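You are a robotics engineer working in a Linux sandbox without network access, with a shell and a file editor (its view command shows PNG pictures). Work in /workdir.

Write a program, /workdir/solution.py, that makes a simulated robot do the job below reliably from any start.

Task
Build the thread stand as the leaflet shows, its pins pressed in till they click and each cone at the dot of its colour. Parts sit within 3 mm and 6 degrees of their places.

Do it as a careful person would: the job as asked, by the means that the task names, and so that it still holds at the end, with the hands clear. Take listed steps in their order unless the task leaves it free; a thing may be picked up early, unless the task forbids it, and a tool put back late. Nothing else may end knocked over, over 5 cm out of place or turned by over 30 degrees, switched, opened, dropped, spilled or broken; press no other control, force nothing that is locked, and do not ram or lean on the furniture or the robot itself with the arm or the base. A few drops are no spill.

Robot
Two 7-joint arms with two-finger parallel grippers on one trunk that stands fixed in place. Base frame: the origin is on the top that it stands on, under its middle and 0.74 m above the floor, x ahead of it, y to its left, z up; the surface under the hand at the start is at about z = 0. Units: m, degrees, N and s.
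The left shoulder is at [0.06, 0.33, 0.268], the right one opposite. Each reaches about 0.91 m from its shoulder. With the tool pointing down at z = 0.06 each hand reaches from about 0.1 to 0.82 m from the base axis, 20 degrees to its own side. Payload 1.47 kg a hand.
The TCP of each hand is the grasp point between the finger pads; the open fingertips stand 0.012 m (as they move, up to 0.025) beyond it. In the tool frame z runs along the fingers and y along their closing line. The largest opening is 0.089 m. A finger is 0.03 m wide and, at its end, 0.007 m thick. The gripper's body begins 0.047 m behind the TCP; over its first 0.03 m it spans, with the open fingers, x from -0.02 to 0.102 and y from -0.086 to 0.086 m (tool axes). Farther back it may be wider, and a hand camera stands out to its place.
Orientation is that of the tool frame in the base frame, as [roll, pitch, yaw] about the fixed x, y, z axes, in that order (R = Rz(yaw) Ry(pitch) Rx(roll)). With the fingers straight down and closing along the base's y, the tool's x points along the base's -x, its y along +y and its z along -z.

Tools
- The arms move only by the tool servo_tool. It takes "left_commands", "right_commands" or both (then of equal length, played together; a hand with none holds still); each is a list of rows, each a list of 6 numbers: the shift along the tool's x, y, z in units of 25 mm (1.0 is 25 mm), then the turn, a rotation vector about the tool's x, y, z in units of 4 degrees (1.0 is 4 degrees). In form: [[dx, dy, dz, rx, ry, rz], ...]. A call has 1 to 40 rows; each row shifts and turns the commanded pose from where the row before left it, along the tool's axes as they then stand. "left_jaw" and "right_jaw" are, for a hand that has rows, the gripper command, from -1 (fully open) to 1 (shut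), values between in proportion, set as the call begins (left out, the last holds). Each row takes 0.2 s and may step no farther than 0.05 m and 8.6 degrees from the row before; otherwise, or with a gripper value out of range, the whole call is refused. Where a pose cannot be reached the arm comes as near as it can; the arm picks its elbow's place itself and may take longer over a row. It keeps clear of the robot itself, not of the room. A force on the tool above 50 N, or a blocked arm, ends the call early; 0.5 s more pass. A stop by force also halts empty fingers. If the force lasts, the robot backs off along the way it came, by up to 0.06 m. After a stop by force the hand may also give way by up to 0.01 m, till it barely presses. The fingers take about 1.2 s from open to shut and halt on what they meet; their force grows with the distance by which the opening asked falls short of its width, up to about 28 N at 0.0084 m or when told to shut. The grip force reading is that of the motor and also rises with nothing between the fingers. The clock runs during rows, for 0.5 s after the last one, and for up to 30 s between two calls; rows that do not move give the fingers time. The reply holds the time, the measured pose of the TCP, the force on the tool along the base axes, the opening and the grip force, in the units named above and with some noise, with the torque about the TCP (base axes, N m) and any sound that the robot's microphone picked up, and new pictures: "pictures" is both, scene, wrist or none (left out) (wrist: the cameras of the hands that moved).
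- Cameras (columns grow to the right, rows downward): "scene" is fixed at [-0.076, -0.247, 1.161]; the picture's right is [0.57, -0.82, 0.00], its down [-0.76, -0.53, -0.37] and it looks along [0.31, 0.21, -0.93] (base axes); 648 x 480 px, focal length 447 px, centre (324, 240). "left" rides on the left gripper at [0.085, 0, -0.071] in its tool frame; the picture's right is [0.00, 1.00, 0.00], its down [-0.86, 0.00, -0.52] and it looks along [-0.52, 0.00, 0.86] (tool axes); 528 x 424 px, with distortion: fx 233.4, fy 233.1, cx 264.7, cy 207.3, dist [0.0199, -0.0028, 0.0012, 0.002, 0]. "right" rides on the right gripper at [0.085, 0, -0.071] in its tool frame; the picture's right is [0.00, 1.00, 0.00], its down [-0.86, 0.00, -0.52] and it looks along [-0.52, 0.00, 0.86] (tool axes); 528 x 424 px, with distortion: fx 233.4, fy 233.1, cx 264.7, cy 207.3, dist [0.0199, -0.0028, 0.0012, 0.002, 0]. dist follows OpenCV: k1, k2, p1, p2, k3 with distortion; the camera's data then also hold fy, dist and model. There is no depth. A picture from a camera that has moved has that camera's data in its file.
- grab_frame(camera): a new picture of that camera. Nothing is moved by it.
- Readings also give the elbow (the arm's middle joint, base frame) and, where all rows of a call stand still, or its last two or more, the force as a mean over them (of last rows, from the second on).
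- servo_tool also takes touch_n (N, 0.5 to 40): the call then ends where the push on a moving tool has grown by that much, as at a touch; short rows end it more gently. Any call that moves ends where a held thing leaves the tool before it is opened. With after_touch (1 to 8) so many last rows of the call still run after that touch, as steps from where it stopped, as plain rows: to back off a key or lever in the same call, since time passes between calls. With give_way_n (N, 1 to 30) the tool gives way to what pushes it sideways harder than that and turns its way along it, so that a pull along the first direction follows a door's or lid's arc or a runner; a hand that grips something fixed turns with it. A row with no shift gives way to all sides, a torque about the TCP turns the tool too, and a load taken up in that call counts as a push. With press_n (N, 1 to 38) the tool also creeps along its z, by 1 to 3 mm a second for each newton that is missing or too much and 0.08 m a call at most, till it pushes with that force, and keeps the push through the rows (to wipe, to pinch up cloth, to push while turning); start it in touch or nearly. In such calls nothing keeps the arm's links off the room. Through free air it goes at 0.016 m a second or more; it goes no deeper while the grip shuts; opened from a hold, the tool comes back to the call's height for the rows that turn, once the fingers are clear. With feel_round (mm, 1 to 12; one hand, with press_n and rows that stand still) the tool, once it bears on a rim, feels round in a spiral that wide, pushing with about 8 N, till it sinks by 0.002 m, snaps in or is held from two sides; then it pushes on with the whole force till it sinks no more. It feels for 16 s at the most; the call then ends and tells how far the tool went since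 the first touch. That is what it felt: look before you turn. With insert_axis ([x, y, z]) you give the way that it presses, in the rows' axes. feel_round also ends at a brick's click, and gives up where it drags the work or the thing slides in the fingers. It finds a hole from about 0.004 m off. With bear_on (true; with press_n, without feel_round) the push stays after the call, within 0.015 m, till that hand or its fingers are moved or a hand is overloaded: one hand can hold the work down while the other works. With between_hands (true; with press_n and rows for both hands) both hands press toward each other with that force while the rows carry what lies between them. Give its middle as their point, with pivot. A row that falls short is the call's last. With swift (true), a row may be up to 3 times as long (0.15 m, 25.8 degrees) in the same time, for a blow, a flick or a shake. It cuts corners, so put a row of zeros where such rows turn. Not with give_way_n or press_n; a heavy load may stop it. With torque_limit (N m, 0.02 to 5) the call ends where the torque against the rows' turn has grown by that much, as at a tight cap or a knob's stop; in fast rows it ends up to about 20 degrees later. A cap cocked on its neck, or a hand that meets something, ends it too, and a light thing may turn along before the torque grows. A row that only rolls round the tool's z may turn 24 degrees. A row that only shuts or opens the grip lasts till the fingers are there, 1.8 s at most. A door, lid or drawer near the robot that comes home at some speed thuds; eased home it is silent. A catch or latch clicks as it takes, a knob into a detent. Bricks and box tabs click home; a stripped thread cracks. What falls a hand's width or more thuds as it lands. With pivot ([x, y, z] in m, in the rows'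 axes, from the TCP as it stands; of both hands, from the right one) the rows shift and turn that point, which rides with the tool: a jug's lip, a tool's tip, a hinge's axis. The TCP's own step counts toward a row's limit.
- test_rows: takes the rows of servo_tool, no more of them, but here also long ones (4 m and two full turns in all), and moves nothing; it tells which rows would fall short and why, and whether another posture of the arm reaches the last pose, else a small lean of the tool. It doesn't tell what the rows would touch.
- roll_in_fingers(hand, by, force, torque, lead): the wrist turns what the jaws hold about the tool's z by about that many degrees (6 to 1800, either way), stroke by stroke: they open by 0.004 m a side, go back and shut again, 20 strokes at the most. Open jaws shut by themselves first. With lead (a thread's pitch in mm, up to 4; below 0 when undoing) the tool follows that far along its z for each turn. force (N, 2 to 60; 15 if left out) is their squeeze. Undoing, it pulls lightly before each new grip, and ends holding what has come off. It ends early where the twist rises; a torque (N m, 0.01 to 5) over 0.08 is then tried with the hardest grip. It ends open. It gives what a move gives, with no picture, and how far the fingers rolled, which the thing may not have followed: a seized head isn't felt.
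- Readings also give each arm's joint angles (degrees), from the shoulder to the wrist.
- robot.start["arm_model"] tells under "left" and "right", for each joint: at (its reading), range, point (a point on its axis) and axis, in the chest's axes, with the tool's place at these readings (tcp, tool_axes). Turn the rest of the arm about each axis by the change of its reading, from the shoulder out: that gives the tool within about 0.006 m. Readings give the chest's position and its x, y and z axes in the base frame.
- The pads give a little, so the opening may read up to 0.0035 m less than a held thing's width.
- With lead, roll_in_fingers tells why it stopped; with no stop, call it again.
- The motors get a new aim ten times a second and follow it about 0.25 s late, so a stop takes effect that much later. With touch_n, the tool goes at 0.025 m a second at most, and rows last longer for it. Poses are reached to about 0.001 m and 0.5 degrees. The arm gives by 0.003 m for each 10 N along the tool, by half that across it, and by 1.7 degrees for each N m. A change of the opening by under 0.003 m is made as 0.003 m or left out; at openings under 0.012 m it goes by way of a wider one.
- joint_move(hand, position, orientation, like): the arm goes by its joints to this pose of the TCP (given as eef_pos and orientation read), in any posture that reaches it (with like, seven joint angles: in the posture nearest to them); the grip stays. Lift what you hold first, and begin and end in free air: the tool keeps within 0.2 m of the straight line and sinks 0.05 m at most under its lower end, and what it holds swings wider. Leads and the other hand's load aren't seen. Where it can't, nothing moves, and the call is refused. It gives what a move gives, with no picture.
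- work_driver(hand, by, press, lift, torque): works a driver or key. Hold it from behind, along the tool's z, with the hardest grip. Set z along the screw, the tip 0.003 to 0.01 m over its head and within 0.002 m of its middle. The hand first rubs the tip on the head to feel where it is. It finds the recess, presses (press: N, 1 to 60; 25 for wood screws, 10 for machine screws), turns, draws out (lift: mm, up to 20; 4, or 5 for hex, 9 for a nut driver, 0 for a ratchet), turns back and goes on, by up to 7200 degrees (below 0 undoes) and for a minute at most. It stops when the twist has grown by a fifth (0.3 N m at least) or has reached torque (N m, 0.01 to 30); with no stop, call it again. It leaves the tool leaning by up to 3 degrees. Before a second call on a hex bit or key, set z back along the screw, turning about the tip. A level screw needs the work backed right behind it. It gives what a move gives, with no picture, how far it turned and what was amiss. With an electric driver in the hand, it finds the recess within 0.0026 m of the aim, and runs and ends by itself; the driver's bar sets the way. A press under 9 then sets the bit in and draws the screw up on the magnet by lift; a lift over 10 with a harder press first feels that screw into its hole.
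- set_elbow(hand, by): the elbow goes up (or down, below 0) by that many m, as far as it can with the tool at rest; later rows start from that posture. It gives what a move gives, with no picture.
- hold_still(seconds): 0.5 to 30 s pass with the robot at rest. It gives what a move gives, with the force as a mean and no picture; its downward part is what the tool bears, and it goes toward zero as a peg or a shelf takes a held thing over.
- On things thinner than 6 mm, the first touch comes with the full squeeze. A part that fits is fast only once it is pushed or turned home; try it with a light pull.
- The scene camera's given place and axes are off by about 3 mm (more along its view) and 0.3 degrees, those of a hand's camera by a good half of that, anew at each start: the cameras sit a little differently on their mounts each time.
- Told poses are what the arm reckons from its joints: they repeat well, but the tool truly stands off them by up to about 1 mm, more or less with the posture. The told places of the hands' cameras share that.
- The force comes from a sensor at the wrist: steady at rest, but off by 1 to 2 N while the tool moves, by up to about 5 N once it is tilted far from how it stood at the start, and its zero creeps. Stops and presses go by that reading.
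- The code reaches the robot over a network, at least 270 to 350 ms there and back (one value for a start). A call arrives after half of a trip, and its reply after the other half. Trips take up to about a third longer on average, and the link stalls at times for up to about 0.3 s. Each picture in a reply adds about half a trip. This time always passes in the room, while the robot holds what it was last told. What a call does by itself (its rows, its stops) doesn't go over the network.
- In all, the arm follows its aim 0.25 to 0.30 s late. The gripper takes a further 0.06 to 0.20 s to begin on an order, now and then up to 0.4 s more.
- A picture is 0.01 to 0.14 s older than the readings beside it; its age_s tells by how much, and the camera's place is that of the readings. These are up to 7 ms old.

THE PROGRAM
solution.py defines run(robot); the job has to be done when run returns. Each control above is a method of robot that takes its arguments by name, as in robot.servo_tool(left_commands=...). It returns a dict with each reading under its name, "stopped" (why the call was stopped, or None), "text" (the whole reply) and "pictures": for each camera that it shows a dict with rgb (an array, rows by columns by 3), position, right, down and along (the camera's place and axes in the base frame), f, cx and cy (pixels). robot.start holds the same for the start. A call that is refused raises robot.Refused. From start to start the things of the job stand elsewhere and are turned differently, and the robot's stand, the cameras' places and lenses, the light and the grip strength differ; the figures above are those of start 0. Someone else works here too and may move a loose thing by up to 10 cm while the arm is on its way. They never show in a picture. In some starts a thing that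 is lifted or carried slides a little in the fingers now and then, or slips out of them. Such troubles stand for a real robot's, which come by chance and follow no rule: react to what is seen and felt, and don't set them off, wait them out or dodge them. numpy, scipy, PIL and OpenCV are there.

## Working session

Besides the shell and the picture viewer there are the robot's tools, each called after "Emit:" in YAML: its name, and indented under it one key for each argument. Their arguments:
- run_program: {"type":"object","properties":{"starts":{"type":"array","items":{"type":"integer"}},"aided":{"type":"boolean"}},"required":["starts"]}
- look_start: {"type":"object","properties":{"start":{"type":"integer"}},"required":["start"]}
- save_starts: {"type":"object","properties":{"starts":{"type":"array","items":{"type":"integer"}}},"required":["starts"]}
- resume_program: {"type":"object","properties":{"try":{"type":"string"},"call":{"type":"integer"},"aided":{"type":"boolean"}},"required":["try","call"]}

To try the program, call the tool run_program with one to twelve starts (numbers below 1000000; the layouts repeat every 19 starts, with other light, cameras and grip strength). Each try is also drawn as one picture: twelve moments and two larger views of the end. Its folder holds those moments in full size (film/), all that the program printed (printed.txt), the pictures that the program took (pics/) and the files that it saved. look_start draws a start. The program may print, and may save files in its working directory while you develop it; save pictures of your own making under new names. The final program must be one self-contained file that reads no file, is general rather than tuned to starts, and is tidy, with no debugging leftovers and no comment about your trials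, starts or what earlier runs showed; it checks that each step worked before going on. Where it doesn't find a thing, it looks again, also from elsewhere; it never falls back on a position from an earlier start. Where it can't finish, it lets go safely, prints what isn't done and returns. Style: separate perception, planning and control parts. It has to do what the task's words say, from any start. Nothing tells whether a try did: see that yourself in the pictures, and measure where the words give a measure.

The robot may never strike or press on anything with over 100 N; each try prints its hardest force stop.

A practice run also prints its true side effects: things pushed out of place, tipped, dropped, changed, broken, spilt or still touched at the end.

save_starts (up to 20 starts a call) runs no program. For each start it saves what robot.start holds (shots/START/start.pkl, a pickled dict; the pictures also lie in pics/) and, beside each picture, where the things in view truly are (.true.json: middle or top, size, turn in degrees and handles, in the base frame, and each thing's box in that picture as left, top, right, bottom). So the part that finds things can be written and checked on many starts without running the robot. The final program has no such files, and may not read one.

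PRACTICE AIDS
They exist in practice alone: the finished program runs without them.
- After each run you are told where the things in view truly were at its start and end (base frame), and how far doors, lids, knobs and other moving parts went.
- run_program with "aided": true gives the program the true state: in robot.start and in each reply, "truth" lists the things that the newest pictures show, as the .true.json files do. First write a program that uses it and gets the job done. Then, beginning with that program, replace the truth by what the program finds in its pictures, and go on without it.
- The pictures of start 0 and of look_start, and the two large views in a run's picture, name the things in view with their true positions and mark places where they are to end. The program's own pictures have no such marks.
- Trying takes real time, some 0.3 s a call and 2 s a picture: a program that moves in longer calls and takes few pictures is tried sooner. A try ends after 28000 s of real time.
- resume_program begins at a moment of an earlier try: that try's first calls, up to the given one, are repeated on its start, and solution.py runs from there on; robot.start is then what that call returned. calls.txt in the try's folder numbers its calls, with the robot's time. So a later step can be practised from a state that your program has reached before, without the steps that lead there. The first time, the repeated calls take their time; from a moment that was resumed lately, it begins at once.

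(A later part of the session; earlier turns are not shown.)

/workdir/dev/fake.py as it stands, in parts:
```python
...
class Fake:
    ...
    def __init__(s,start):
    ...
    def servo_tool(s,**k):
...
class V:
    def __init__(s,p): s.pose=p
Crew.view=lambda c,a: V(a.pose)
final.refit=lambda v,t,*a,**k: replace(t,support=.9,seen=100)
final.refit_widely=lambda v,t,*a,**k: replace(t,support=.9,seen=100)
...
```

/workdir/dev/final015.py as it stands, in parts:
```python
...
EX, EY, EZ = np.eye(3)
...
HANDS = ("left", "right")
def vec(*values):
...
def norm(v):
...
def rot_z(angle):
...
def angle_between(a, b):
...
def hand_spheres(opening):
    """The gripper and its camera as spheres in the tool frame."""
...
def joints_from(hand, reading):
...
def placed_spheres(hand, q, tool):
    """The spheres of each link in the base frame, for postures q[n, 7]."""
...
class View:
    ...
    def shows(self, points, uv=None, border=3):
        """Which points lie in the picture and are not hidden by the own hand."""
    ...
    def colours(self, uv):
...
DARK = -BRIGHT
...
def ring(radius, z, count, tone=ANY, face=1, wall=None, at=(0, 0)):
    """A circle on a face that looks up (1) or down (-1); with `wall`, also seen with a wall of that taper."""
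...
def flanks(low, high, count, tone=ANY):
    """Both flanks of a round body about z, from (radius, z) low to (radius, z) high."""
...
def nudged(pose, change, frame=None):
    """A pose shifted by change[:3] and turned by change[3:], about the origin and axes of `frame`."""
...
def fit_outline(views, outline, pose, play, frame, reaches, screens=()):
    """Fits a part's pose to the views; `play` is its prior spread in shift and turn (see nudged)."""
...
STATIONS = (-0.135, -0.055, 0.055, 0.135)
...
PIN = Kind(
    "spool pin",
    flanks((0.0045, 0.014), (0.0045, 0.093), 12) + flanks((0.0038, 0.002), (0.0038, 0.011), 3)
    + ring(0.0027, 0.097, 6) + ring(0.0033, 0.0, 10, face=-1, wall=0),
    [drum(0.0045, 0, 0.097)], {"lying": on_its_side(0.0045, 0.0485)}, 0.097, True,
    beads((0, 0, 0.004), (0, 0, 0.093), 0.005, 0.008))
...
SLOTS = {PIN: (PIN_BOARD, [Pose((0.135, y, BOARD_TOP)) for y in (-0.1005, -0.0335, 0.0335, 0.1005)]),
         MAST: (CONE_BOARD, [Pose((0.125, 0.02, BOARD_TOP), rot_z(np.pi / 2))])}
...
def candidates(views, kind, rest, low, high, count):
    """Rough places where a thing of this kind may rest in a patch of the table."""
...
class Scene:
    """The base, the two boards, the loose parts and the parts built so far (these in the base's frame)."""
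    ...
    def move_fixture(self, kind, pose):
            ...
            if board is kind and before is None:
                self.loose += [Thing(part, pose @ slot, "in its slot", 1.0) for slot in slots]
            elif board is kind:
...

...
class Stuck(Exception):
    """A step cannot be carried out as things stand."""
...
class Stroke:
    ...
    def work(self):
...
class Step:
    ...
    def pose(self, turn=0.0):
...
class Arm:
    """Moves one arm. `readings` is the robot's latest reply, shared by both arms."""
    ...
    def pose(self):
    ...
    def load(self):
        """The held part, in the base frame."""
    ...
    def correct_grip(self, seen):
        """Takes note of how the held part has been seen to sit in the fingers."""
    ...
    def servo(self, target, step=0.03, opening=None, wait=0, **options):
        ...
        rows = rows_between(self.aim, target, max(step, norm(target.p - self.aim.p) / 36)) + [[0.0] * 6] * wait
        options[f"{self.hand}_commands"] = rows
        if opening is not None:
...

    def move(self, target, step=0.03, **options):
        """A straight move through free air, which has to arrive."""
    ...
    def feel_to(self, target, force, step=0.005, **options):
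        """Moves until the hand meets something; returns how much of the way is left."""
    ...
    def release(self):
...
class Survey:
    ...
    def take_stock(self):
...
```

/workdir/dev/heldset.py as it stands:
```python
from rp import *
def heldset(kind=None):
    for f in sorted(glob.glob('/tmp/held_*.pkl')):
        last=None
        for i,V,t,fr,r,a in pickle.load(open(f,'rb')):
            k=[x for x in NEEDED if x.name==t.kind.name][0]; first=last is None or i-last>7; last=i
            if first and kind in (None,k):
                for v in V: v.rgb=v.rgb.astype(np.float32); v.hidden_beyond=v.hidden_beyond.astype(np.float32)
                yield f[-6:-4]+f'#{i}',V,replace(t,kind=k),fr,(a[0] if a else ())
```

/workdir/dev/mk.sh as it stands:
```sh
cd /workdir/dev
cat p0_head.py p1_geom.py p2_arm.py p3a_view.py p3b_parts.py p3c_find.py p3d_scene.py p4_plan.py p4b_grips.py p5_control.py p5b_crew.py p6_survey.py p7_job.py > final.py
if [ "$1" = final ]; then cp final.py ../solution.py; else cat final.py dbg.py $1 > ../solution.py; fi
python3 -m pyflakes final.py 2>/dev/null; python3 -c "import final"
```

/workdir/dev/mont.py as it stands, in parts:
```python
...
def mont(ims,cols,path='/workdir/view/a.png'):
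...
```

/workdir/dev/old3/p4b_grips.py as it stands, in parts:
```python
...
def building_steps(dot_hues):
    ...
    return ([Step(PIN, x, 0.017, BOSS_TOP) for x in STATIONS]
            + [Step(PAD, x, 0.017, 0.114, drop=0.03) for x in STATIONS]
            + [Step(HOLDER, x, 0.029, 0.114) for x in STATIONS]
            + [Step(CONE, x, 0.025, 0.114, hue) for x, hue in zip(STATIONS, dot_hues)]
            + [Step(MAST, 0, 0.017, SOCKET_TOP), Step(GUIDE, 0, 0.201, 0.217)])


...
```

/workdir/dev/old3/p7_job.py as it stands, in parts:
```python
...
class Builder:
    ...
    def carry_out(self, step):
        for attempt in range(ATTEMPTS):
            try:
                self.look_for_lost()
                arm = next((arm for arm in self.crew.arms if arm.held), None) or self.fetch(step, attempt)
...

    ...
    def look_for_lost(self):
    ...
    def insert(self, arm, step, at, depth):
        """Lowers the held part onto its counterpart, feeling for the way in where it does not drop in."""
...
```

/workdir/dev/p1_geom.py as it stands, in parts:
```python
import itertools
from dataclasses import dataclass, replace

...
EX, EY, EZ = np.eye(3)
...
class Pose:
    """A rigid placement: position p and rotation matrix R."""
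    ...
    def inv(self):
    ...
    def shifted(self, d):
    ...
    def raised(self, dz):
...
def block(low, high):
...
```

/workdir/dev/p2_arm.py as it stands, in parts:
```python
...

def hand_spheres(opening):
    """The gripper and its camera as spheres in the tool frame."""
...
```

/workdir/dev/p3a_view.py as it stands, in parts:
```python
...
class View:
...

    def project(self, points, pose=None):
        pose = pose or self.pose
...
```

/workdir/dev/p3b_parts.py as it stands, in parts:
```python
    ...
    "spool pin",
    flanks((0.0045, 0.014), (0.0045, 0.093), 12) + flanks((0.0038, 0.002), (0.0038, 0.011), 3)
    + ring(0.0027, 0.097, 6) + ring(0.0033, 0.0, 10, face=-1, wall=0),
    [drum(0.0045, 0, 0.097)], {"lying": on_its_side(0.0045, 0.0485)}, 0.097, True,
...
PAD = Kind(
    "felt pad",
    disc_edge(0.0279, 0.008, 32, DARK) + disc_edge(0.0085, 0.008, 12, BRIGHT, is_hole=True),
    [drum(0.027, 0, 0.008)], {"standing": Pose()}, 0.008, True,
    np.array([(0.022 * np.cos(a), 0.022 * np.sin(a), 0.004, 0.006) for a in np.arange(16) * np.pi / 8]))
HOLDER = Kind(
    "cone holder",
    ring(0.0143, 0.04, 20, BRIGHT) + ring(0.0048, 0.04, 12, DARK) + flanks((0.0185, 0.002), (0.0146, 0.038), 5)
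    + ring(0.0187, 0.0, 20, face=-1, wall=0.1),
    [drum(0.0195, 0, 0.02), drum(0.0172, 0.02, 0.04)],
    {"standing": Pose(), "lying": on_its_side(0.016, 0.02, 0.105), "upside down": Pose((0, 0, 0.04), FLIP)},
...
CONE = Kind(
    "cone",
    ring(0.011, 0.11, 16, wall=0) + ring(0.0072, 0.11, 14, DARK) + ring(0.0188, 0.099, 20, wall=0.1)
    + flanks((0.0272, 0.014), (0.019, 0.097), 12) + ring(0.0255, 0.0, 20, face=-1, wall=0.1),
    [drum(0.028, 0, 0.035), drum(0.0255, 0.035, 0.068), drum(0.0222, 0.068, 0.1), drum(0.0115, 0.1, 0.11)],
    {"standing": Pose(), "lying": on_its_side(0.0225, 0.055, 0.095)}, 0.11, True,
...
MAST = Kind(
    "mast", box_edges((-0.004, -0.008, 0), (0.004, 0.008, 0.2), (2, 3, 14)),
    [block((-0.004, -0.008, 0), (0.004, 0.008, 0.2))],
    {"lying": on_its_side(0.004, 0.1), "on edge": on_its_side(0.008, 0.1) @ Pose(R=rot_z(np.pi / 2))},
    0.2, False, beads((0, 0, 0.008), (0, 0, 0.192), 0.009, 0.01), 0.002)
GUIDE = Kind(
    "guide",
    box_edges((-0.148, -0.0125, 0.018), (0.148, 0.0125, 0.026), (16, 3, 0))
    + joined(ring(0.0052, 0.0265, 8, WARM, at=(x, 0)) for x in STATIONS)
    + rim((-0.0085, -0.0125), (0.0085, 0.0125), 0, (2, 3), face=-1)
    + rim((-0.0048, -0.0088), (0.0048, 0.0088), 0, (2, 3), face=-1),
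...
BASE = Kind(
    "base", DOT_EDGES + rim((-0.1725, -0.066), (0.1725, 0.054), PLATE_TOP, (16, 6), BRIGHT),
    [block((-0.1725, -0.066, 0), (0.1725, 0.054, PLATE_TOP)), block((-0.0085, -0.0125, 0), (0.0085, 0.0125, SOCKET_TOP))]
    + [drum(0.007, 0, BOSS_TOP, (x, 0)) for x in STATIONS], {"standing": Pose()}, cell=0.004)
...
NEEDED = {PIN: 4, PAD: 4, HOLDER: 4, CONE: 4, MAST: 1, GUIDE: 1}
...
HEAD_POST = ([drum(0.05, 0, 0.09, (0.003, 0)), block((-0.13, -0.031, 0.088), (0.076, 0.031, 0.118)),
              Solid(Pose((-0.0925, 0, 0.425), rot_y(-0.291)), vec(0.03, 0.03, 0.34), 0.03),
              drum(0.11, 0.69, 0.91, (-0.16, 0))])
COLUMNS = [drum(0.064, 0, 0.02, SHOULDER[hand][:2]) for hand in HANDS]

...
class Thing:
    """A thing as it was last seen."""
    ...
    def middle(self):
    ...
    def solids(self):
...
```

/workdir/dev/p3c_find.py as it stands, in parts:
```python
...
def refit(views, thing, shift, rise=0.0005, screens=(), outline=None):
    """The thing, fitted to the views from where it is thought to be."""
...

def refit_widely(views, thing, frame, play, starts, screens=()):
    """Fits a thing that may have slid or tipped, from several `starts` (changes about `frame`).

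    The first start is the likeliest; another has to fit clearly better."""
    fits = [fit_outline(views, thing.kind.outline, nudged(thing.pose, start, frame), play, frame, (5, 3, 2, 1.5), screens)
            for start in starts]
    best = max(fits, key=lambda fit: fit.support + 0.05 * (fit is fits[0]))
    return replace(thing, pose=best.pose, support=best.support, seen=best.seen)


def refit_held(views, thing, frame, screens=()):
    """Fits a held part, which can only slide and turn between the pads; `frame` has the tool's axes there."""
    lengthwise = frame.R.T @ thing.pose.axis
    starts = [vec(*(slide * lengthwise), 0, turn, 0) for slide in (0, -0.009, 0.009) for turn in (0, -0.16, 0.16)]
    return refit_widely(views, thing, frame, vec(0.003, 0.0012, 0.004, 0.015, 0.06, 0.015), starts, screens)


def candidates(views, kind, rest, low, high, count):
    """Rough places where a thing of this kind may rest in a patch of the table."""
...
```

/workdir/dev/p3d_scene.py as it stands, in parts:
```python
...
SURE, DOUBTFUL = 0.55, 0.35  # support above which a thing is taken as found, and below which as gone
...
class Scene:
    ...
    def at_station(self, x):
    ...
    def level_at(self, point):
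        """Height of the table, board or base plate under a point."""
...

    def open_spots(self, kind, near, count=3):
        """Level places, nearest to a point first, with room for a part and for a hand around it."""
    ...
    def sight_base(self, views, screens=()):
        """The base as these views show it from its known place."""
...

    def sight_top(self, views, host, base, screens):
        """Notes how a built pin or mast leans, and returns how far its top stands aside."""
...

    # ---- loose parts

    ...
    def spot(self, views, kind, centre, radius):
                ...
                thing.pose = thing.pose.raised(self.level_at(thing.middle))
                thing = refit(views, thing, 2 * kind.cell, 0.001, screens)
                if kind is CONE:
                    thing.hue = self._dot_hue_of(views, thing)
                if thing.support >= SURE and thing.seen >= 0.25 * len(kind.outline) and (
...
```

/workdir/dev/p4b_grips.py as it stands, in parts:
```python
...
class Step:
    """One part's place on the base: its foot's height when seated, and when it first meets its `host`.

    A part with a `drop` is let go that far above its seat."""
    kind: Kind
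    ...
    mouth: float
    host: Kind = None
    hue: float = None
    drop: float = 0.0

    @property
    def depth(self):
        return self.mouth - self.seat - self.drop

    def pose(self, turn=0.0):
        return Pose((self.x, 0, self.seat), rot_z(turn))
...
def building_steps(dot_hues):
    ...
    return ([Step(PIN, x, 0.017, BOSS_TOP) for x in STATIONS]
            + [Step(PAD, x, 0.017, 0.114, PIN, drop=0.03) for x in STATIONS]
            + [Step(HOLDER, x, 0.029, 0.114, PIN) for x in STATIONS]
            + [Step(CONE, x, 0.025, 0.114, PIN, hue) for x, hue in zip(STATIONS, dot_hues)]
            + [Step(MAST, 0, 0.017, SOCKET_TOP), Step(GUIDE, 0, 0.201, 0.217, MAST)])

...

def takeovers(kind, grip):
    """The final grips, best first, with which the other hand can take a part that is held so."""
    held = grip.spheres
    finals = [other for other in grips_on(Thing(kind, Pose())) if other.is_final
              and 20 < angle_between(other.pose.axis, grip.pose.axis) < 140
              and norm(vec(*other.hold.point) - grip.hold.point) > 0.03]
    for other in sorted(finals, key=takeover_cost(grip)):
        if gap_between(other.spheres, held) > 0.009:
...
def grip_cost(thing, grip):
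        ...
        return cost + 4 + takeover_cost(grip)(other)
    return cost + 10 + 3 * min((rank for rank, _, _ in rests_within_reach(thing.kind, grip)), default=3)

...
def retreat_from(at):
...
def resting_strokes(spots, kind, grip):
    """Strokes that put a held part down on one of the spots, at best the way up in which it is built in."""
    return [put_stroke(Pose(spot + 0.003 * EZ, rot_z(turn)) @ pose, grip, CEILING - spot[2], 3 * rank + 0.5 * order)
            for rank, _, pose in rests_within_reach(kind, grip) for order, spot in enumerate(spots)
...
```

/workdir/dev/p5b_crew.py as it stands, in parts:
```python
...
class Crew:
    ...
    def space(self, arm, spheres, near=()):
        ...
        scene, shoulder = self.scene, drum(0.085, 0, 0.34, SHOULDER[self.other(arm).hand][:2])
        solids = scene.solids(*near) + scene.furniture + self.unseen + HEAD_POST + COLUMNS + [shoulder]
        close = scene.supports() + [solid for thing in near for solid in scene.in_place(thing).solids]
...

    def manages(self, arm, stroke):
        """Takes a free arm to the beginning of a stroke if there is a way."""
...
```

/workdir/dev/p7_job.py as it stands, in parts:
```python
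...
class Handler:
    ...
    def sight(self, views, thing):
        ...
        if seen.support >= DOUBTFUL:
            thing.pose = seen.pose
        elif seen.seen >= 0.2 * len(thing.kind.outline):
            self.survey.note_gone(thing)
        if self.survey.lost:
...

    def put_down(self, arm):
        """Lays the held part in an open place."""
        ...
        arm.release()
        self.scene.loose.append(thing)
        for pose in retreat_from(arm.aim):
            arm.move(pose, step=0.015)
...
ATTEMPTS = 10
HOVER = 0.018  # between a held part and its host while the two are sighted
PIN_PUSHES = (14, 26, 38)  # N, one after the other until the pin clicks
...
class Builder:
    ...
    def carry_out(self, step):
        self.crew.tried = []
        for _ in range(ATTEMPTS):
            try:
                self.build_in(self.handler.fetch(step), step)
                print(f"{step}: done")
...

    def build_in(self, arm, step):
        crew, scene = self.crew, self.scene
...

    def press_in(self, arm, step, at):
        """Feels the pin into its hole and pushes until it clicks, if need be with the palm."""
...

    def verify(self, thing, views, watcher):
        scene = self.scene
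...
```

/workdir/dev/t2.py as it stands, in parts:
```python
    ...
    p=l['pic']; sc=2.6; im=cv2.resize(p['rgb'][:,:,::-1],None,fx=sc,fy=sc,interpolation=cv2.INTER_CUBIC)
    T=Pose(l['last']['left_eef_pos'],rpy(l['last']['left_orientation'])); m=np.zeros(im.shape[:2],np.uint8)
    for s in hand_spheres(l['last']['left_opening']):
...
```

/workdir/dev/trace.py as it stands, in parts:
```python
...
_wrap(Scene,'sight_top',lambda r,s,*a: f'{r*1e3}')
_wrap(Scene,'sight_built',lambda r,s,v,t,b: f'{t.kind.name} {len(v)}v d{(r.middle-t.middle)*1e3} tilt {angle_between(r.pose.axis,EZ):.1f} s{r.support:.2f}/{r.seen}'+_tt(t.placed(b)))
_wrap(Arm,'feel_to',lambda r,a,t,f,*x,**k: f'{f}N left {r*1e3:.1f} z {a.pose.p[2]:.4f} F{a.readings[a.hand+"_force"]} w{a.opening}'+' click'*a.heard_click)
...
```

```bash
cd /workdir/dev; python3 - <<'E'
from ed import *
sub('p3b_parts.py',"""    flanks((0.0045, 0.014), (0.0045, 0.093), 12) + flanks((0.0038, 0.002), (0.0038, 0.011), 3)
    + ring(0.0027, 0.097, 6) + ring(0.0033, 0.0, 10, face=-1, wall=0),""",
"""    flanks((0.0045, 0.012), (0.0045, 0.095), 16) + flanks((0.0026, 0.0), (0.0026, 0.008), 3)
    + ring(0.0027, 0.097, 6) + ring(0.0024, 0.0, 8, face=-1, wall=0) + ring(0.0043, 0.012, 10, face=-1, wall=0),""")
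cut('p3c_find.py','def refit_widely','def candidates','''def refit_widely(views, thing, frame, play, starts, screens=()):
    """Fits a thing that may have slid or tipped, from several `starts` (changes about `frame`).

    The first start is the likeliest; another has to fit clearly better."""
    fits = [fit_outline(views, thing.kind.outline, nudged(thing.pose, start, frame), play, frame, (4, 3, 2, 1.5), screens)
            for start in starts]
    best = max(fits, key=lambda fit: fit.seen * (fit.support - 0.3 + 0.08 * (fit is fits[0])))
    return replace(thing, pose=best.pose, support=best.support, seen=best.seen)


def refit_held(views, thing, frame, screens=()):
    """Fits a held part, which can only slide and turn between the pads; `frame` has the tool's axes there."""
    lengthwise = frame.R.T @ thing.pose.axis
    starts = [vec(*(slide * lengthwise), 0, turn, 0) for slide in (0, -0.005, 0.005) for turn in (0, -0.1, 0.1)]
    return refit_widely(views, thing, frame, vec(0.0012, 0.0008, 0.002, 0.01, 0.04, 0.01), starts, screens)


''')
E
sh mk.sh trace.py; cat > evh.py <<'E'
from heldset import *
rng=np.random.default_rng(0)
for kind in NEEDED:
    E=[];Z=[]
    for n,V,t,fr,sc in heldset(kind):
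        r=refit_held(V,t,fr,sc); d=(r.pose.p-t.pose.p)*1e3; Z.append([norm(d[:2]),d[2],angle_between(r.pose.axis,t.pose.axis),r.support])
        if Z[-1][0]>2.2 or abs(d[2])>2.5 or Z[-1][2]>2.5: print('  ',kind.name,n,d.round(1),round(Z[-1][2],1),round(r.support,2),r.seen)
        for k in range(2):
            u=replace(t,pose=nudged(r.pose,vec(rng.normal()*.0015,0,rng.uniform(-.005,.005),0,rng.choice([-1,1])*rng.uniform(.05,.12),0),fr))
            s=refit_held(V,u,fr,sc); d=(s.pose.p-r.pose.p)*1e3; E.append([norm(d[:2]),abs(d[2]),angle_between(r.pose.axis,s.pose.axis)])
    print(kind.name,len(Z),'nominal med',np.median(Z,0),'| slid 50/90/100',np.percentile(E,[50,90,100],0).round(1).tolist())
E
python3 evh.py
```

```text
   spool pin 38#93 [ 1.  -1.5 -4.3] 1.0 0.69 53
   spool pin 43#49 [-2.7  0.2 -4.9] 4.2 0.68 49
   spool pin 48#124 [ 3.  -1.7  1.9] 1.5 0.57 58
   spool pin 48#136 [ 2.3 -1.7 -1.2] 2.1 0.54 58
   spool pin 50#69 [-0.5 -4.3 -6.8] 3.4 0.68 50
   spool pin 50#87 [ 6.9 -2.  -6.2] 8.9 0.52 53
spool pin 27 nominal med [ 0.81 -0.41  0.45  0.8 ] | slid 50/90/100 [[0.2, 0.1, 0.9], [4.0, 2.8, 4.4], [7.2, 6.1, 9.1]]
   felt pad 38#203 [-0.  -0.4 -3.6] 1.2 0.55 60
felt pad 19 nominal med [ 0.63 -0.03  1.14  0.48] | slid 50/90/100 [[0.2, 0.1, 0.4], [2.3, 2.0, 3.0], [4.9, 4.4, 9.6]]
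   cone holder 38#350 [ 0.3  0.3 -3.8] 1.0 0.55 78
cone holder 13 nominal med [ 1.21 -0.71  0.76  0.56] | slid 50/90/100 [[0.2, 0.0, 0.3], [0.4, 0.2, 0.6], [0.6, 0.9, 0.9]]
   cone 38#434 [-0.3 -2.4  1. ] 1.1 0.64 92
   cone 48#400 [ 3.3 -1.  -0.7] 0.7 0.66 108
   cone 48#419 [-1.5 -1.6 -0.9] 1.2 0.63 101
   cone 48#449 [ 3.3 -1.5 -0.8] 1.3 0.54 102
   cone 50#440 [ 8.  -6.9 -0.1] 7.3 0.72 96
cone 13 nominal med [ 1.54 -0.49  1.11  0.67] | slid 50/90/100 [[0.8, 0.4, 0.7], [3.1, 2.2, 3.5], [7.1, 4.8, 5.1]]
   mast 38#541 [-0.5 -1.6 -2.6] 0.2 0.8 47
mast 1 nominal med [ 1.68 -2.6   0.19  0.8 ] | slid 50/90/100 [[0.3, 0.6, 0.5], [0.3, 0.8, 0.8], [0.3, 0.9, 0.9]]
guide 3 nominal med [ 1.49 -1.1   0.32  0.68] | slid 50/90/100 [[0.2, 0.1, 0.1], [0.6, 0.5, 0.4], [0.7, 0.8, 0.5]]
```

```bash
cd /workdir/dev; python3 - <<'E'
from heldset import *
ims=[]
for n,V,t,fr,sc in heldset(PIN):
    if n in ('38#93','43#49','50#69','50#87'):
        r=refit_held(V,t,fr,sc)
        for v in V: ims.append(lab(show(v,[(PIN.outline,t.pose,(0,255,0)),(PIN.outline,r.pose,(0,0,255))],c=t.pose@vec(0,0,.015),r=(38,40),sc=4),n))
mont(ims,4)
E
```

```text
(no output)
```

View /workdir/view/a.png

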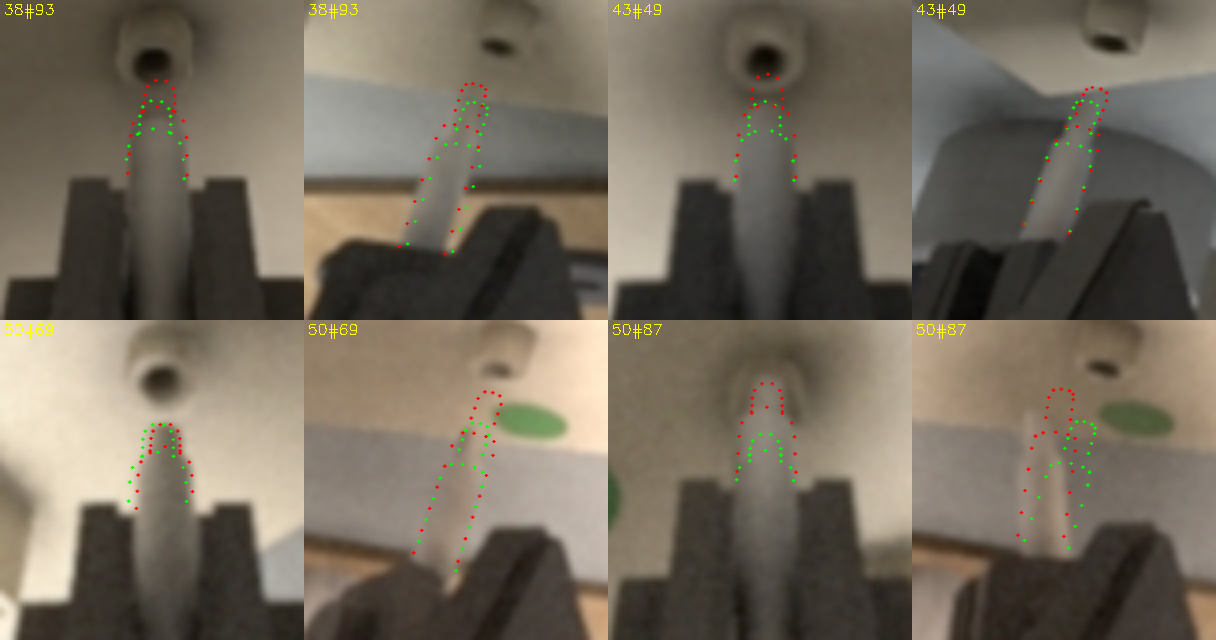

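```bash
cd /workdir; python3 - <<'E'
import re,glob,numpy as np
np.set_printoptions(suppress=True,precision=2,linewidth=170)
D={}
for f in glob.glob('runs/015_*/trace.txt'):
    for m in re.finditer(r'#(\d+) sight_built (.*?) (\d)v d\[(.*?)\] tilt (\S+) s(\S+)/(\d+)',open(f).read()):
        d=np.array(m[4].split(),float); D.setdefault(m[2],[]).append([np.hypot(*d[:2]),d[2],float(m[5]),float(m[6]),int(m[7])])
for k,v in D.items(): v=np.array(v); print(k,len(v),'min',v.min(0),'med',np.median(v,0),'max',v.max(0))
E
dev/py <<'E'
X=[]
for d in sorted(glob.glob('/workdir/runs/013_*')+glob.glob('/workdir/runs/015_*')):
    L=pickle.load(open(d+'/log.pkl','rb')); row=[]
    for h in HANDS:
        Q=np.array([joints_from(h,r[h+'_joint angles']) for n,k,r in L if isinstance(r,dict)]); S=placed_spheres(h,Q,hand_spheres(.088))
        for grp in (S[1:4],S[4:]):
            row+=[min((c[...,0]-r).min() for c,r in grp)]
        row+=[min((c[...,1]-r).min() for c,r in S) if h=='right' else 0,max((c[...,2]+r).max() for c,r in S)]
    X.append(row)
print(np.sort(np.array(X),0)[[0,1,2,3,9,-2,-1]])
E
```

```text
spool pin 24 min [ 0.4  -4.1   0.5   0.58 80.  ] med [  1.37  -2.4    2.5    0.69 108.  ] max [  2.79   4.     5.4    0.88 110.  ]
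felt pad 18 min [  0.22  -0.2    0.1    0.69 115.  ] med [  0.52   0.2    0.75   0.77 125.  ] max [  1.7   1.    1.5   0.8 128. ]
cone holder 12 min [  0.1   -0.1    0.1    0.41 100.  ] med [  0.57   0.55   0.75   0.57 153.  ] max [  2.44   6.5    1.1    0.77 154.  ]
cone 12 min [  0.28   0.2    0.7    0.74 164.  ] med [  1.56   0.5    1.05   0.79 247.5 ] max [  3.41   1.5    2.7    0.86 249.  ]
mast 3 min [ 0.36 -4.6   0.4   0.75 80.  ] med [ 2.9  -0.6   1.    0.75 80.  ] max [  5.6    0.1    1.9    0.76 112.  ]
guide 3 min [  0.92  -0.8    0.2    0.66 178.  ] med [  1.02   0.     0.4    0.7  185.  ] max [  1.56   0.2    0.9    0.81 196.  ]
[[-0.21 -0.11  0.    0.68 -0.44 -0.62 -0.93  0.68]
 [-0.19 -0.11  0.    0.68 -0.31 -0.52 -0.79  0.68]
 [-0.19 -0.03  0.    0.68 -0.29 -0.37 -0.78  0.68]
 [-0.19 -0.03  0.    0.68 -0.28 -0.21 -0.78  0.68]
 [-0.17  0.02  0.    0.69 -0.18 -0.01 -0.67  0.68]
 [-0.13  0.06  0.    1.12 -0.1   0.06 -0.62  0.99]
 [-0.11  0.07  0.    1.12 -0.1   0.07 -0.54  1.07]]
```

```bash
cd /workdir/dev; python3 - <<'E'
from ed import *
sub('p1_geom.py',"import itertools\n","import copy\nimport functools\nimport itertools\n")
sub('p2_arm.py','def hand_spheres(opening):','@functools.lru_cache(maxsize=None)\ndef hand_spheres(opening):')
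sub('p3a_view.py',"""    def project(self, points, pose=None):""","""    def moved(self, motion):
        \"\"\"The view as it bears on a thing that has since made this motion.\"\"\"
        view = copy.copy(self)
        view.pose = motion @ self.pose
        return view

    def project(self, points, pose=None):""")
sub('p3b_parts.py',"COLUMNS = [","""UNKNOWN_ROOM = [block((-2, -2, -1), (-0.3, 2, 2)), block((-2, -2, -1), (-0.14, 2, 0.25)),
                block((-2, -2, -1), (0, -0.7, 2)), block((-2, -2, -1), (2, -0.92, 2)), block((-2, -2, 0.95), (2, 2, 2))]
COLUMNS = [""")
sub('p5b_crew.py',"self.unseen + HEAD_POST + COLUMNS + [shoulder]","self.unseen + UNKNOWN_ROOM + HEAD_POST + COLUMNS + [shoulder]")
sub('p3c_find.py','''def refit_held(views, thing, frame, screens=()):''','''def refit_held(views, thing, frame):''',
'''    starts = [vec(*(slide * lengthwise), 0, turn, 0) for slide in (0, -0.005, 0.005) for turn in (0, -0.1, 0.1)]
    return refit_widely(views, thing, frame, vec(0.0012, 0.0008, 0.002, 0.01, 0.04, 0.01), starts, screens)''',
'''    starts = [vec(*(slide * lengthwise), 0, turn, 0) for slide in (0, -0.005, 0.005) for turn in (0, -0.1, 0.1, -0.23, 0.23)]
    return refit_widely(views, thing, frame, vec(0.0012, 0.0008, 0.002, 0.01, 0.04, 0.01), starts)''')
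sub('p3d_scene.py','''    def open_spots(''','''    def settle(self, thing):
        """Lifts a loose part that seems sunk into what it rests on."""
        if thing.rest in thing.kind.rests:
            height = (thing.kind.rests[thing.rest] @ vec(0, 0, thing.kind.height / 2))[2]
            thing.pose = thing.pose.raised(max(self.level_at(thing.middle) + height - thing.middle[2], 0))

    def open_spots(''')
cut('p3d_scene.py','    def sight_top(','    # ---- loose parts','''    def sight_top(self, views, mast, base, screens):
        """How far the top of the built mast, which has some play, stands aside of the base's middle."""
        thing = mast.placed(base)
        fit = fit_outline(views, MAST.outline, thing.pose, vec(0.0003, 0.0003, 0.0005, 0.02, 0.02, 0),
                          thing.pose, (4, 2, 1.5), self.solids(mast) + screens)
        if fit.support >= SURE and fit.seen >= 10:
            mast.pose = base.inv() @ fit.pose
        return base.R @ (mast.pose @ vec(0, 0, MAST.height) * vec(1, 1, 0))

    def sight_built(self, views, thing):
        """A part that has just been let go, as the views show it: in its seat, or stuck above it."""
        placed = thing.placed(self.base)
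        base = self.sight_base(views, placed.solids)
        base = base.pose if base.support >= DOUBTFUL else self.base
        placed, starts = thing.placed(base), [vec(0, 0, rise, 0, 0, 0) for rise in (0, 0.006, 0.012)]
        seen = refit_widely(views, placed, Pose(placed.middle), vec(0.002, 0.002, 0.003, 0.03, 0.03, 0.02), starts,
                            self.solids(*self.at_station(thing.pose.p[0])))
        return seen.placed(base.inv())

''')
sub('p4b_grips.py','''def takeovers(kind, grip):
    """The final grips, best first, with which the other hand can take a part that is held so."""
    held = grip.spheres
    finals = [other for other in grips_on(Thing(kind, Pose())) if other.is_final
              and 20 < angle_between(other.pose.axis, grip.pose.axis) < 140
              and norm(vec(*other.hold.point) - grip.hold.point) > 0.03]
''','''@functools.lru_cache(maxsize=None)
def final_grips(kind, hold):
    """The grips that serve to build a part in and lie well away from a hold."""
    return [grip for grip in grips_on(Thing(kind, Pose()))
            if grip.is_final and norm(vec(*grip.hold.point) - hold.point) > 0.03]


def takeovers(kind, grip):
    """The final grips, best first, with which the other hand can take a part that is held so."""
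    held = grip.spheres
    finals = [other for other in final_grips(kind, grip.hold) if -0.77 < other.pose.axis @ grip.pose.axis < 0.94]
''','return cost + 10 + 3 * min(','return cost + 10 + 5 * min(','CEILING - spot[2], 3 * rank + 0.5 * order)','CEILING - spot[2], 5 * rank + 0.5 * order)',
'''    A part with a `drop` is let go that far above its seat."""''','''    A part with a `drop` is let go that far above its seat."""''',
'''    def pose(self, turn=0.0):''','''    @property
    def is_tight(self):
        return self.kind in (PIN, MAST, GUIDE)

    def pose(self, turn=0.0):''',
'''when it first meets its `host`.''','''when it first meets what it goes on.''','''    host: Kind = None
''','',
'''Step(PAD, x, 0.017, 0.114, PIN, drop=0.03)''','''Step(PAD, x, 0.017, 0.114, drop=0.03)''','Step(HOLDER, x, 0.029, 0.114, PIN)','Step(HOLDER, x, 0.029, 0.114)',
'Step(CONE, x, 0.025, 0.114, PIN, hue)','Step(CONE, x, 0.025, 0.114, hue)','Step(GUIDE, 0, 0.201, 0.217, MAST)','Step(GUIDE, 0, 0.201, 0.217)')
sub('p7_job.py','''            thing.pose = seen.pose
        elif''','''            thing.pose = seen.pose
            self.scene.settle(thing)
        elif''','''        self.scene.loose.append(thing)
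        for pose in retreat_from''','''        self.scene.settle(thing)
        self.scene.loose.append(thing)
        for pose in retreat_from''',
'''HOVER = 0.018  # between a held part and its host while the two are sighted''','''HOVERS = (0.04, 0.027, 0.014)  # heights over its place at which a held part is sighted''',
'''        for _ in range(ATTEMPTS):
            try:
                self.build_in(self.handler.fetch(step), step)''','''        for attempt in range(ATTEMPTS):
            try:
                self.build_in(self.handler.fetch(step), step, step.is_tight or attempt > 0)''')
sub('p3d_scene.py','''                thing = refit(views, thing, 2 * kind.cell, 0.001, screens)
''','''                thing = refit(views, thing, 2 * kind.cell, 0.001, screens)
                self.settle(thing)
''')
cut('p7_job.py','    def build_in(','    def press_in(','''    def build_in(self, arm, step, watched):
        crew, scene = self.crew, self.scene
        self.survey.look_for_lost()
        near = scene.at_station(step.x)
        stroke = crew.plan(arm, building_strokes(scene.base, step, arm.grip), near)
        if stroke is None:
            self.handler.put_down(arm)
            raise Stuck(f"the {arm.hand} hand cannot get to the place")
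        seat = scene.base.inv() @ stroke.work @ arm.grip.pose.inv()
        crew.begin(arm, stroke, near)
        base = self.sight_base([crew.look(arm)], arm.load.solids)
        arm.move((base @ seat @ arm.grip.pose).raised(step.depth + HOVERS[0]), step=0.015, touch_n=TOUCH)
        watcher = watched and crew.post_watcher(arm, base @ vec(step.x, 0, step.mouth), stroke, scene.solids(*near))
        at, offset = self.align(arm, watcher, step, seat)
        if step.kind is PIN:
            self.press_in(arm, step, at)
        else:
            self.slip_on(arm, step, at, offset)
        thing = replace(arm.held, pose=seat.raised(-step.drop), rest="standing")
        arm.release()
        self.verify(thing, [crew.look(arm, pose, step=0.015) for pose in retreat_from(arm.aim)])

    def align(self, arm, watcher, step, seat):
        """Sights the held part against changing backgrounds as it comes down, and brings it over its place.

        Returns the tool's pose with the part at its seat, and how far the mast's top stands aside of that."""
        crew, scene = self.crew, self.scene
        sightings = []
        for hover in HOVERS:
            target = (scene.base @ seat @ arm.grip.pose).raised(step.depth + hover)
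            views = [crew.look(arm, target, step=0.01, touch_n=TOUCH)]
            base = self.sight_base(views, arm.load.solids)
            if watcher:
                view = crew.look(watcher)
                views += [view] if scene.anchor(view, base, arm.load.solids) else []
            sightings += [(view, arm.pose) for view in views]
        arm.correct_grip(refit_held([view.moved(arm.pose @ then.inv()) for view, then in sightings],
                                    arm.load, arm.grip_frame))
        if not arm.grip.is_final:
            raise Stuck("it has slid too far in the fingers")
        offset = vec(0, 0, 0)
        if step.kind is GUIDE:
            offset = scene.sight_top([view for view, _ in sightings], scene.at_station(0)[0], base, [])
        at = base @ seat @ arm.grip.pose
        arm.move(at.raised(step.depth + HOVERS[-1]).shifted(offset), step=0.01)
        return at, offset

    def slip_on(self, arm, step, at, offset):
        """Lowers the held part into its place, trying places close by where it does not drop in."""
        for peck in PECKS:
            mouth = at.raised(step.depth).shifted(offset + peck)
            arm.move(mouth.raised(0.007))
            if arm.feel_to(mouth.raised(-0.008), TOUCH, 0.002) < 0.002:
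                break
            arm.move(arm.aim.raised(0.006))
        else:
            raise Stuck("it does not go in")
        below = at.shifted(peck / 2).raised(-0.002)
        if arm.feel_to(below, TOUCH) > 0.005 and arm.feel_to(below, 12) > 0.009:
            raise Stuck("it does not go all the way down")

''')
cut('p7_job.py','    def verify(',None,'''    def verify(self, thing, views):
        """Notes a part as built in, unless the views show its place empty."""
        seen = self.scene.sight_built(views, thing)
        if thing.kind is not PIN and seen.seen >= 30 and seen.support < 0.22:
            self.survey.lost.append((thing.kind, thing.placed(self.scene.base).middle))
            raise Stuck("it has not stayed in its place")
        self.scene.built.append(thing)

    def stand_back(self):
        """Lays down whatever is still held and takes both hands away from the work."""
        for arm in self.crew.arms:
            for action in (self.handler.lay_aside, self.crew.withdraw):
                try:
                    action(arm)
                except Stuck as trouble:
                    print(f"standing back: {trouble}")
                    self.recover(trouble)


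def run(robot):
    builder = Builder(robot)
    steps = None
    try:
        builder.survey.take_stock()
        steps = building_steps(builder.scene.dot_hues)
        while steps:
            builder.carry_out(steps[0])
            steps.pop(0)
        print("The thread stand is built.")
    except Stuck as trouble:
        print(f"Giving up: {trouble}. Not done: {', '.join(map(str, steps)) if steps else 'all steps'}.")
    builder.stand_back()
''')
sub('p7_job.py','''    def put_down(self, arm):''','''    def lay_aside(self, arm):
        if arm.held:
            self.put_down(arm)

    def put_down(self, arm):''')
sub('p5b_crew.py','''    def manages(self''','''    def withdraw(self, arm):
        """Parks an arm away from the base, once it is known where things stand."""
        if BASE in self.scene.fixtures:
            self.park(arm, self.scene.base.p)

    def manages(self''')
sub('trace.py',"""lambda r,s,v,t,b: f'{t.kind.name} {len(v)}v d{(r.middle-t.middle)*1e3} tilt {angle_between(r.pose.axis,EZ):.1f} s{r.support:.2f}/{r.seen}'+_tt(t.placed(b)))""","""lambda r,s,v,t: f'{t.kind.name} {len(v)}v d{(r.middle-t.middle)*1e3} tilt {angle_between(r.pose.axis,EZ):.1f} s{r.support:.2f}/{r.seen}'+_tt(t.placed(s.base)))""")
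sub('fake.py',"""    def __init__(s,p): s.pose=p
""","""    def __init__(s,p): s.pose=p
    def moved(s,m): return s
""")
E
sh mk.sh trace.py; python3 stress.py 0 0 9 16 31 42 45 56 57 103 | cut -c1-220
```

```text
BAD 9 L8 spool pin 4 lying [0.41 0.33 0.01] 1s neither hand can get at a spool pin | GIVE UP 10 attempts at the spool pin 4 have failed
BAD 16 L10 cone holder 1 lying [0.48 0.58 0.02] 1s neither hand can get at a cone holder | GIVE UP 10 attempts at the cone holder 1 have failed
OK  31 L10 spool pin 1 lying [0.27 0.09 0.  ] 4s hand_over False | put_down spool pin lying | hand_over True
OK  42 L1 cone holder 2 upside down [0.36 0.25 0.03] 12s hand_over False | put_down cone holder upside down | put_down cone holder lying | the right arm has come to a posture that does not serve | put_down cone holder st
OK  45 L17 cone holder 4 upside down [ 0.4  -0.01  0.02] 26s hand_over False | put_down cone holder upside down | put_down cone holder lying | the right arm has come to a posture that does not serve | no grip on the cone
OK  56 L6 spool pin 1 lying [ 0.32 -0.1   0.02] 3s hand_over False | put_down spool pin lying | hand_over True
OK  57 L1 cone holder 2 upside down [ 0.39 -0.03  0.02] 13s hand_over False | put_down cone holder upside down | put_down cone holder lying | the right arm has come to a posture that does not serve | put_down cone holder
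BAD 103 L10 spool pin 3 lying [0.35 0.33 0.01] 1s neither hand can get at a spool pin | GIVE UP 10 attempts at the spool pin 3 have failed
```

```bash
cd /workdir; dev/py <<'E'
R=Run('013_start42'); I=R.shots(100,125); print(I)
ims=[]
for i in I[:8]:
    v=R.view(i); p=vec(.52,.019,.0045)
    if v.shows(p[None])[0]: ims.append(lab(show(v,c=p,r=(80,65),sc=2,gam=.9),i))
mont(ims[:4],4)
print([ (t['centre'],t['yaw'],t['tilt']) for i in I for t in R.truth(i) if 'spool' in t['name'] and t['tilt']>30][:1], [(t['centre'],t['size']) for i in I for t in R.truth(i) if 'tub' in t['name']][:1])
E
```

```text
[101, 102, 105, 107, 109, 111, 113, 115, 119, 122]
[([0.515, 0.018, 0.005], 15.0, 90)] []
```

View /workdir/view/a.png

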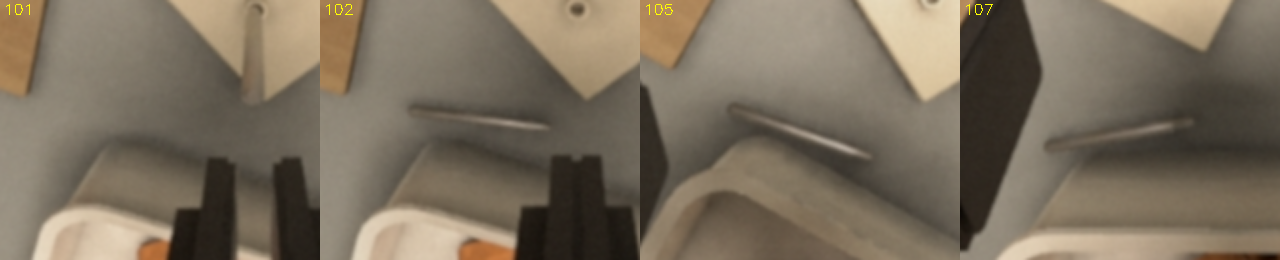

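```bash
cd /workdir; dev/py <<'E'
for d in sorted(glob.glob('/workdir/runs/01[1-5]_*')):
    try: L=[e for e in pickle.load(open(d+'/log.pkl','rb')) if isinstance(e[2],dict)]
    except: continue
    for i,(a,b) in enumerate(zip(L,L[1:])):
        for h in HANDS:
            if a[2][h+'_grip_force']>1.5 and b[2][h+'_grip_force']<0.8 and h+'_jaw' not in b[1] and a[2][h+'_opening']<.07:
                print(d[-11:],i,h,b[0],'w',a[2][h+'_opening'],a[2][h+'_eef_pos'],'->',b[2][h+'_eef_pos'],[l[:40] for l in b[2]['text'].splitlines() if l.startswith('heard')])
E
```

```text
013_start42 100 left servo_tool w 0.0089 [0.4079, 0.0431, 0.2085] -> [0.4071, 0.042, 0.2086] ['heard: thud']
013_start43 110 left servo_tool w 0.0499 [0.333, 0.2114, 0.0327] -> [0.3326, 0.212, 0.056] []
013_start47 133 left servo_tool w 0.0496 [0.3315, 0.4097, 0.038] -> [0.3296, 0.4105, 0.1766] []Traceback (most recent call last):
  File "/tmp/_s.py", line 8, in <module>
    if a[2][h+'_grip_force']>1.5 and b[2][h+'_grip_force']<0.8 and h+'_jaw' not in b[1] and a[2][h+'_opening']<.07:
       ~~~~^^^^^^^^^^^^^^^^^
KeyError: 'left_grip_force'
```

```bash
cd /workdir; dev/py <<'E'
for d in sorted(glob.glob('/workdir/runs/01[1-5]_*')):
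    try: L=[e for e in pickle.load(open(d+'/log.pkl','rb')) if isinstance(e[2],dict)]
    except: continue
    bad=[(i,e[0],e[2]['text'][:300]) for i,e in enumerate(L) if 'left_grip_force' not in e[2]]
    if bad: print(d,bad[:1],len(bad),len(L))
    L=[e for e in L if 'left_grip_force' in e[2]]
    for i,(a,b) in enumerate(zip(L,L[1:])):
        for h in HANDS:
            if a[2][h+'_grip_force']>1.5 and b[2][h+'_grip_force']<0.8 and h+'_jaw' not in b[1] and a[2][h+'_opening']<.07:
                print(d[-11:],i,h,b[0],'w',a[2][h+'_opening'],a[2][h+'_eef_pos'],'->',b[2][h+'_eef_pos'],[l[:40] for l in b[2]['text'].splitlines() if l.startswith('heard')])
E
```

```text
013_start42 100 left servo_tool w 0.0089 [0.4079, 0.0431, 0.2085] -> [0.4071, 0.042, 0.2086] ['heard: thud']
013_start43 110 left servo_tool w 0.0499 [0.333, 0.2114, 0.0327] -> [0.3326, 0.212, 0.056] []
013_start47 133 left servo_tool w 0.0496 [0.3315, 0.4097, 0.038] -> [0.3296, 0.4105, 0.1766] []
/workdir/runs/014_start8 [(7, 'test_rows', "right hand would fall short: row 15, 16, 17, 18, 19, 20, 21, 22, 23, 24, 25, 26, 27, 28, 29, 30, 31, 32, 33, 34, 35, 36, 37, 38, 39, 40 (row 15: the arm would meet the robot's body; short by 0.003 m and 0.0 degrees; no clear posture reaches the last pose from here)")] 46 113
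015_start43 199 left servo_tool w 0.0492 [0.244, 0.3206, 0.0327] -> [0.2438, 0.3208, 0.1175] []
015_start44 154 left joint_move w 0.0489 [0.2453, 0.1595, 0.1736] -> [0.2453, 0.1595, 0.1735] ['heard: thud']
```

```bash
cd /workdir; dev/py <<'E'
R=Run('013_start42'); V=[R.view(i) for i in (105,107)]; c=vec(.43,.04)
def test(kind,name):
    out=[]
    for t in candidates(V,kind,'lying',c-.2,c+.2,8):
        r=refit(V,t,.003,.001); out.append((r.middle[:2].round(3).tolist(),round(r.support,2),r.seen))
    print(name,out)
test(PIN,'any')
K=replace(PIN,outline=flanks((0.0045, 0.012), (0.0045, 0.095), 16,DARK) + flanks((0.0026, 0.0), (0.0026, 0.008), 3,DARK)); test(K,'dark')
t=Thing(PIN,Pose((.515,.018,0),rot_z(np.radians(15+90)))@PIN.rests['lying'],'lying')
for yaw in (15,105):
  t=Thing(PIN,Pose((.515,.018,0),rot_z(np.radians(yaw)))@PIN.rests['lying'],'lying'); r=refit(V,t,.004); print(yaw,r.middle,r.support)
  if r.support>.3:
    for v in V+[R.view(102)]:
      side=np.cross(r.pose.axis,EZ); P=r.middle+np.linspace(-.03,.03,20)[:,None,None]*r.pose.axis+np.arange(-10,10.1,1)[None,:,None]*1e-3*side
      print(v.colours(v.project(P)).mean((0,2)).round().astype(int))
E
```

```text
any [([0.347, -0.068], 0.56, 98), ([0.338, -0.068], 0.54, 102), ([0.364, -0.068], 0.53, 93), ([0.374, -0.068], 0.56, 93), ([0.325, -0.068], 0.56, 102), ([0.311, -0.068], 0.55, 102), ([0.388, -0.069], 0.6, 90), ([0.389, -0.069], 0.58, 90)]
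dark [([0.347, -0.068], 0.66, 76), ([0.357, -0.068], 0.65, 76), ([0.363, -0.068], 0.64, 76), ([0.326, -0.068], 0.69, 76), ([0.311, -0.068], 0.68, 76), ([0.386, -0.069], 0.6, 75), ([0.392, -0.068], 0.62, 73), ([0.402, -0.068], 0.65, 68)]
15 [0.51 0.02 0.  ] 0.14543552075291627
105 [0.52 0.02 0.  ] 0.48748546537978543
[ 58  66  80  96 110 115 111 101  89  80  76  77  80  83  87  89  92  95  98 100 101]
[61 67 74 82 88 90 88 83 76 71 68 68 70 73 76 80 83 85 87 89 90]
[ 67  68  69  70  71  72  72  72  72  72  72  73  76  84  94 104 107 101  89  75  65]
```

```bash
cd /workdir/dev; cat > x2.py <<'E'
# ---- fault injection: drops parts on purpose; lying rods come from the truth when CHEAT
CHEAT=True
_rng=np.random.default_rng(int(abs(1e6*_pk.loads(_pk.dumps(0.0)))))
_plan={'n':None}
_take0=Arm._take
def _take(a,reply):
    r=_take0(a,reply)
    if a.held and _plan['n'] is not None and a.pose.p[2]>0.13:
        _plan['n']-=1
        if _plan['n']<0:
            _plan['n']=None; k={a.hand+'_commands':[[0.]*6]*2}; w=a.opening
            a.robot.servo_tool(**k,**{a.hand+'_jaw':1-2*min(w+.03,.0889)/.0889})
            print('   . INJECT',_now(),a.held.kind.name,a.pose.p*1e3)
            return _take0(a,a.robot.servo_tool(**k,**{a.hand+'_jaw':1-2*min(w+.025,.0889)/.0889}))
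    return r
Arm._take=_take
_spot0=Scene.spot
def _spot(s,V,kind,c,rad):
    _spot0(s,V,kind,c,rad)
    T=_R[0].log[-1][2].get('truth') or []; T=T.get('things',T) if isinstance(T,dict) else T
    T=[t for t in T if t['name'].endswith(kind.name) and 'board' not in t['name']]
    if _plan.get('on'): print('   . truth',_now(),[(t['centre'],t['yaw'],t['tilt']) for t in T if t['tilt']>8 or kind not in SLOTS])
    if CHEAT and kind in SLOTS:
        s.loose=[t for t in s.loose if t.kind is not kind or t.rest=='in its slot' and t.support>0]
        for t in T:
            if t['tilt']>60:
                H=[Thing(kind,Pose((*t['centre'][:2],s.level_at(vec(*t['centre']))),rot_z(np.radians(t['yaw']+y)))@kind.rests[r],r) for y in (0,90,180,270) for r in kind.rests]
                F=[_refit(V,h,.001) for h in H]; k=int(np.argmax([f.support for f in F])); print('   . cheat',[round(f.support,2) for f in F]); s.loose.append(replace(F[k],support=.8))
Scene.spot=_spot
_align0=Builder.align
def _align(b,arm,w,step,seat):
    at,off=_align0(b,arm,w,step,seat)
    if step.kind is PAD and step.x in STATIONS[::2]:
        at=at.shifted(rot_z(_rng.uniform(0,7))@EX*(.0028 if step.x<0 else .0036)); print('   . INJECT pad offset')
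    return at,off
Builder.align=_align
def _run(robot):
    global _rng
    _rng=np.random.default_rng(int(1e4*abs(robot.start['right_eef_pos'][1]+robot.start['left_eef_pos'][0])))
    b=Builder(robot); b.survey.take_stock(); _plan['on']=True; dead=[]
    for k,step in enumerate(building_steps(b.scene.dot_hues)):
        if step.x in dead: continue
        _plan['n']=int(_rng.integers(0,3)) if k in (0,2,3,5,8,10,13,16,17) else None
        try: b.carry_out(step)
        except Stuck as e:
            print('FAILED',step,e); dead.append(step.x); b.survey.lost=[]
            for a in b.crew.arms:
                if a.held: b.handler.lay_aside(a)
    b.stand_back()
ATTEMPTS=5
E
cat trace.py x2.py > x2all.py; sh mk.sh x2all.py; python3 -c "import sys; sys.path.insert(0,'/workdir'); import solution"
```

```text
(no output)
```

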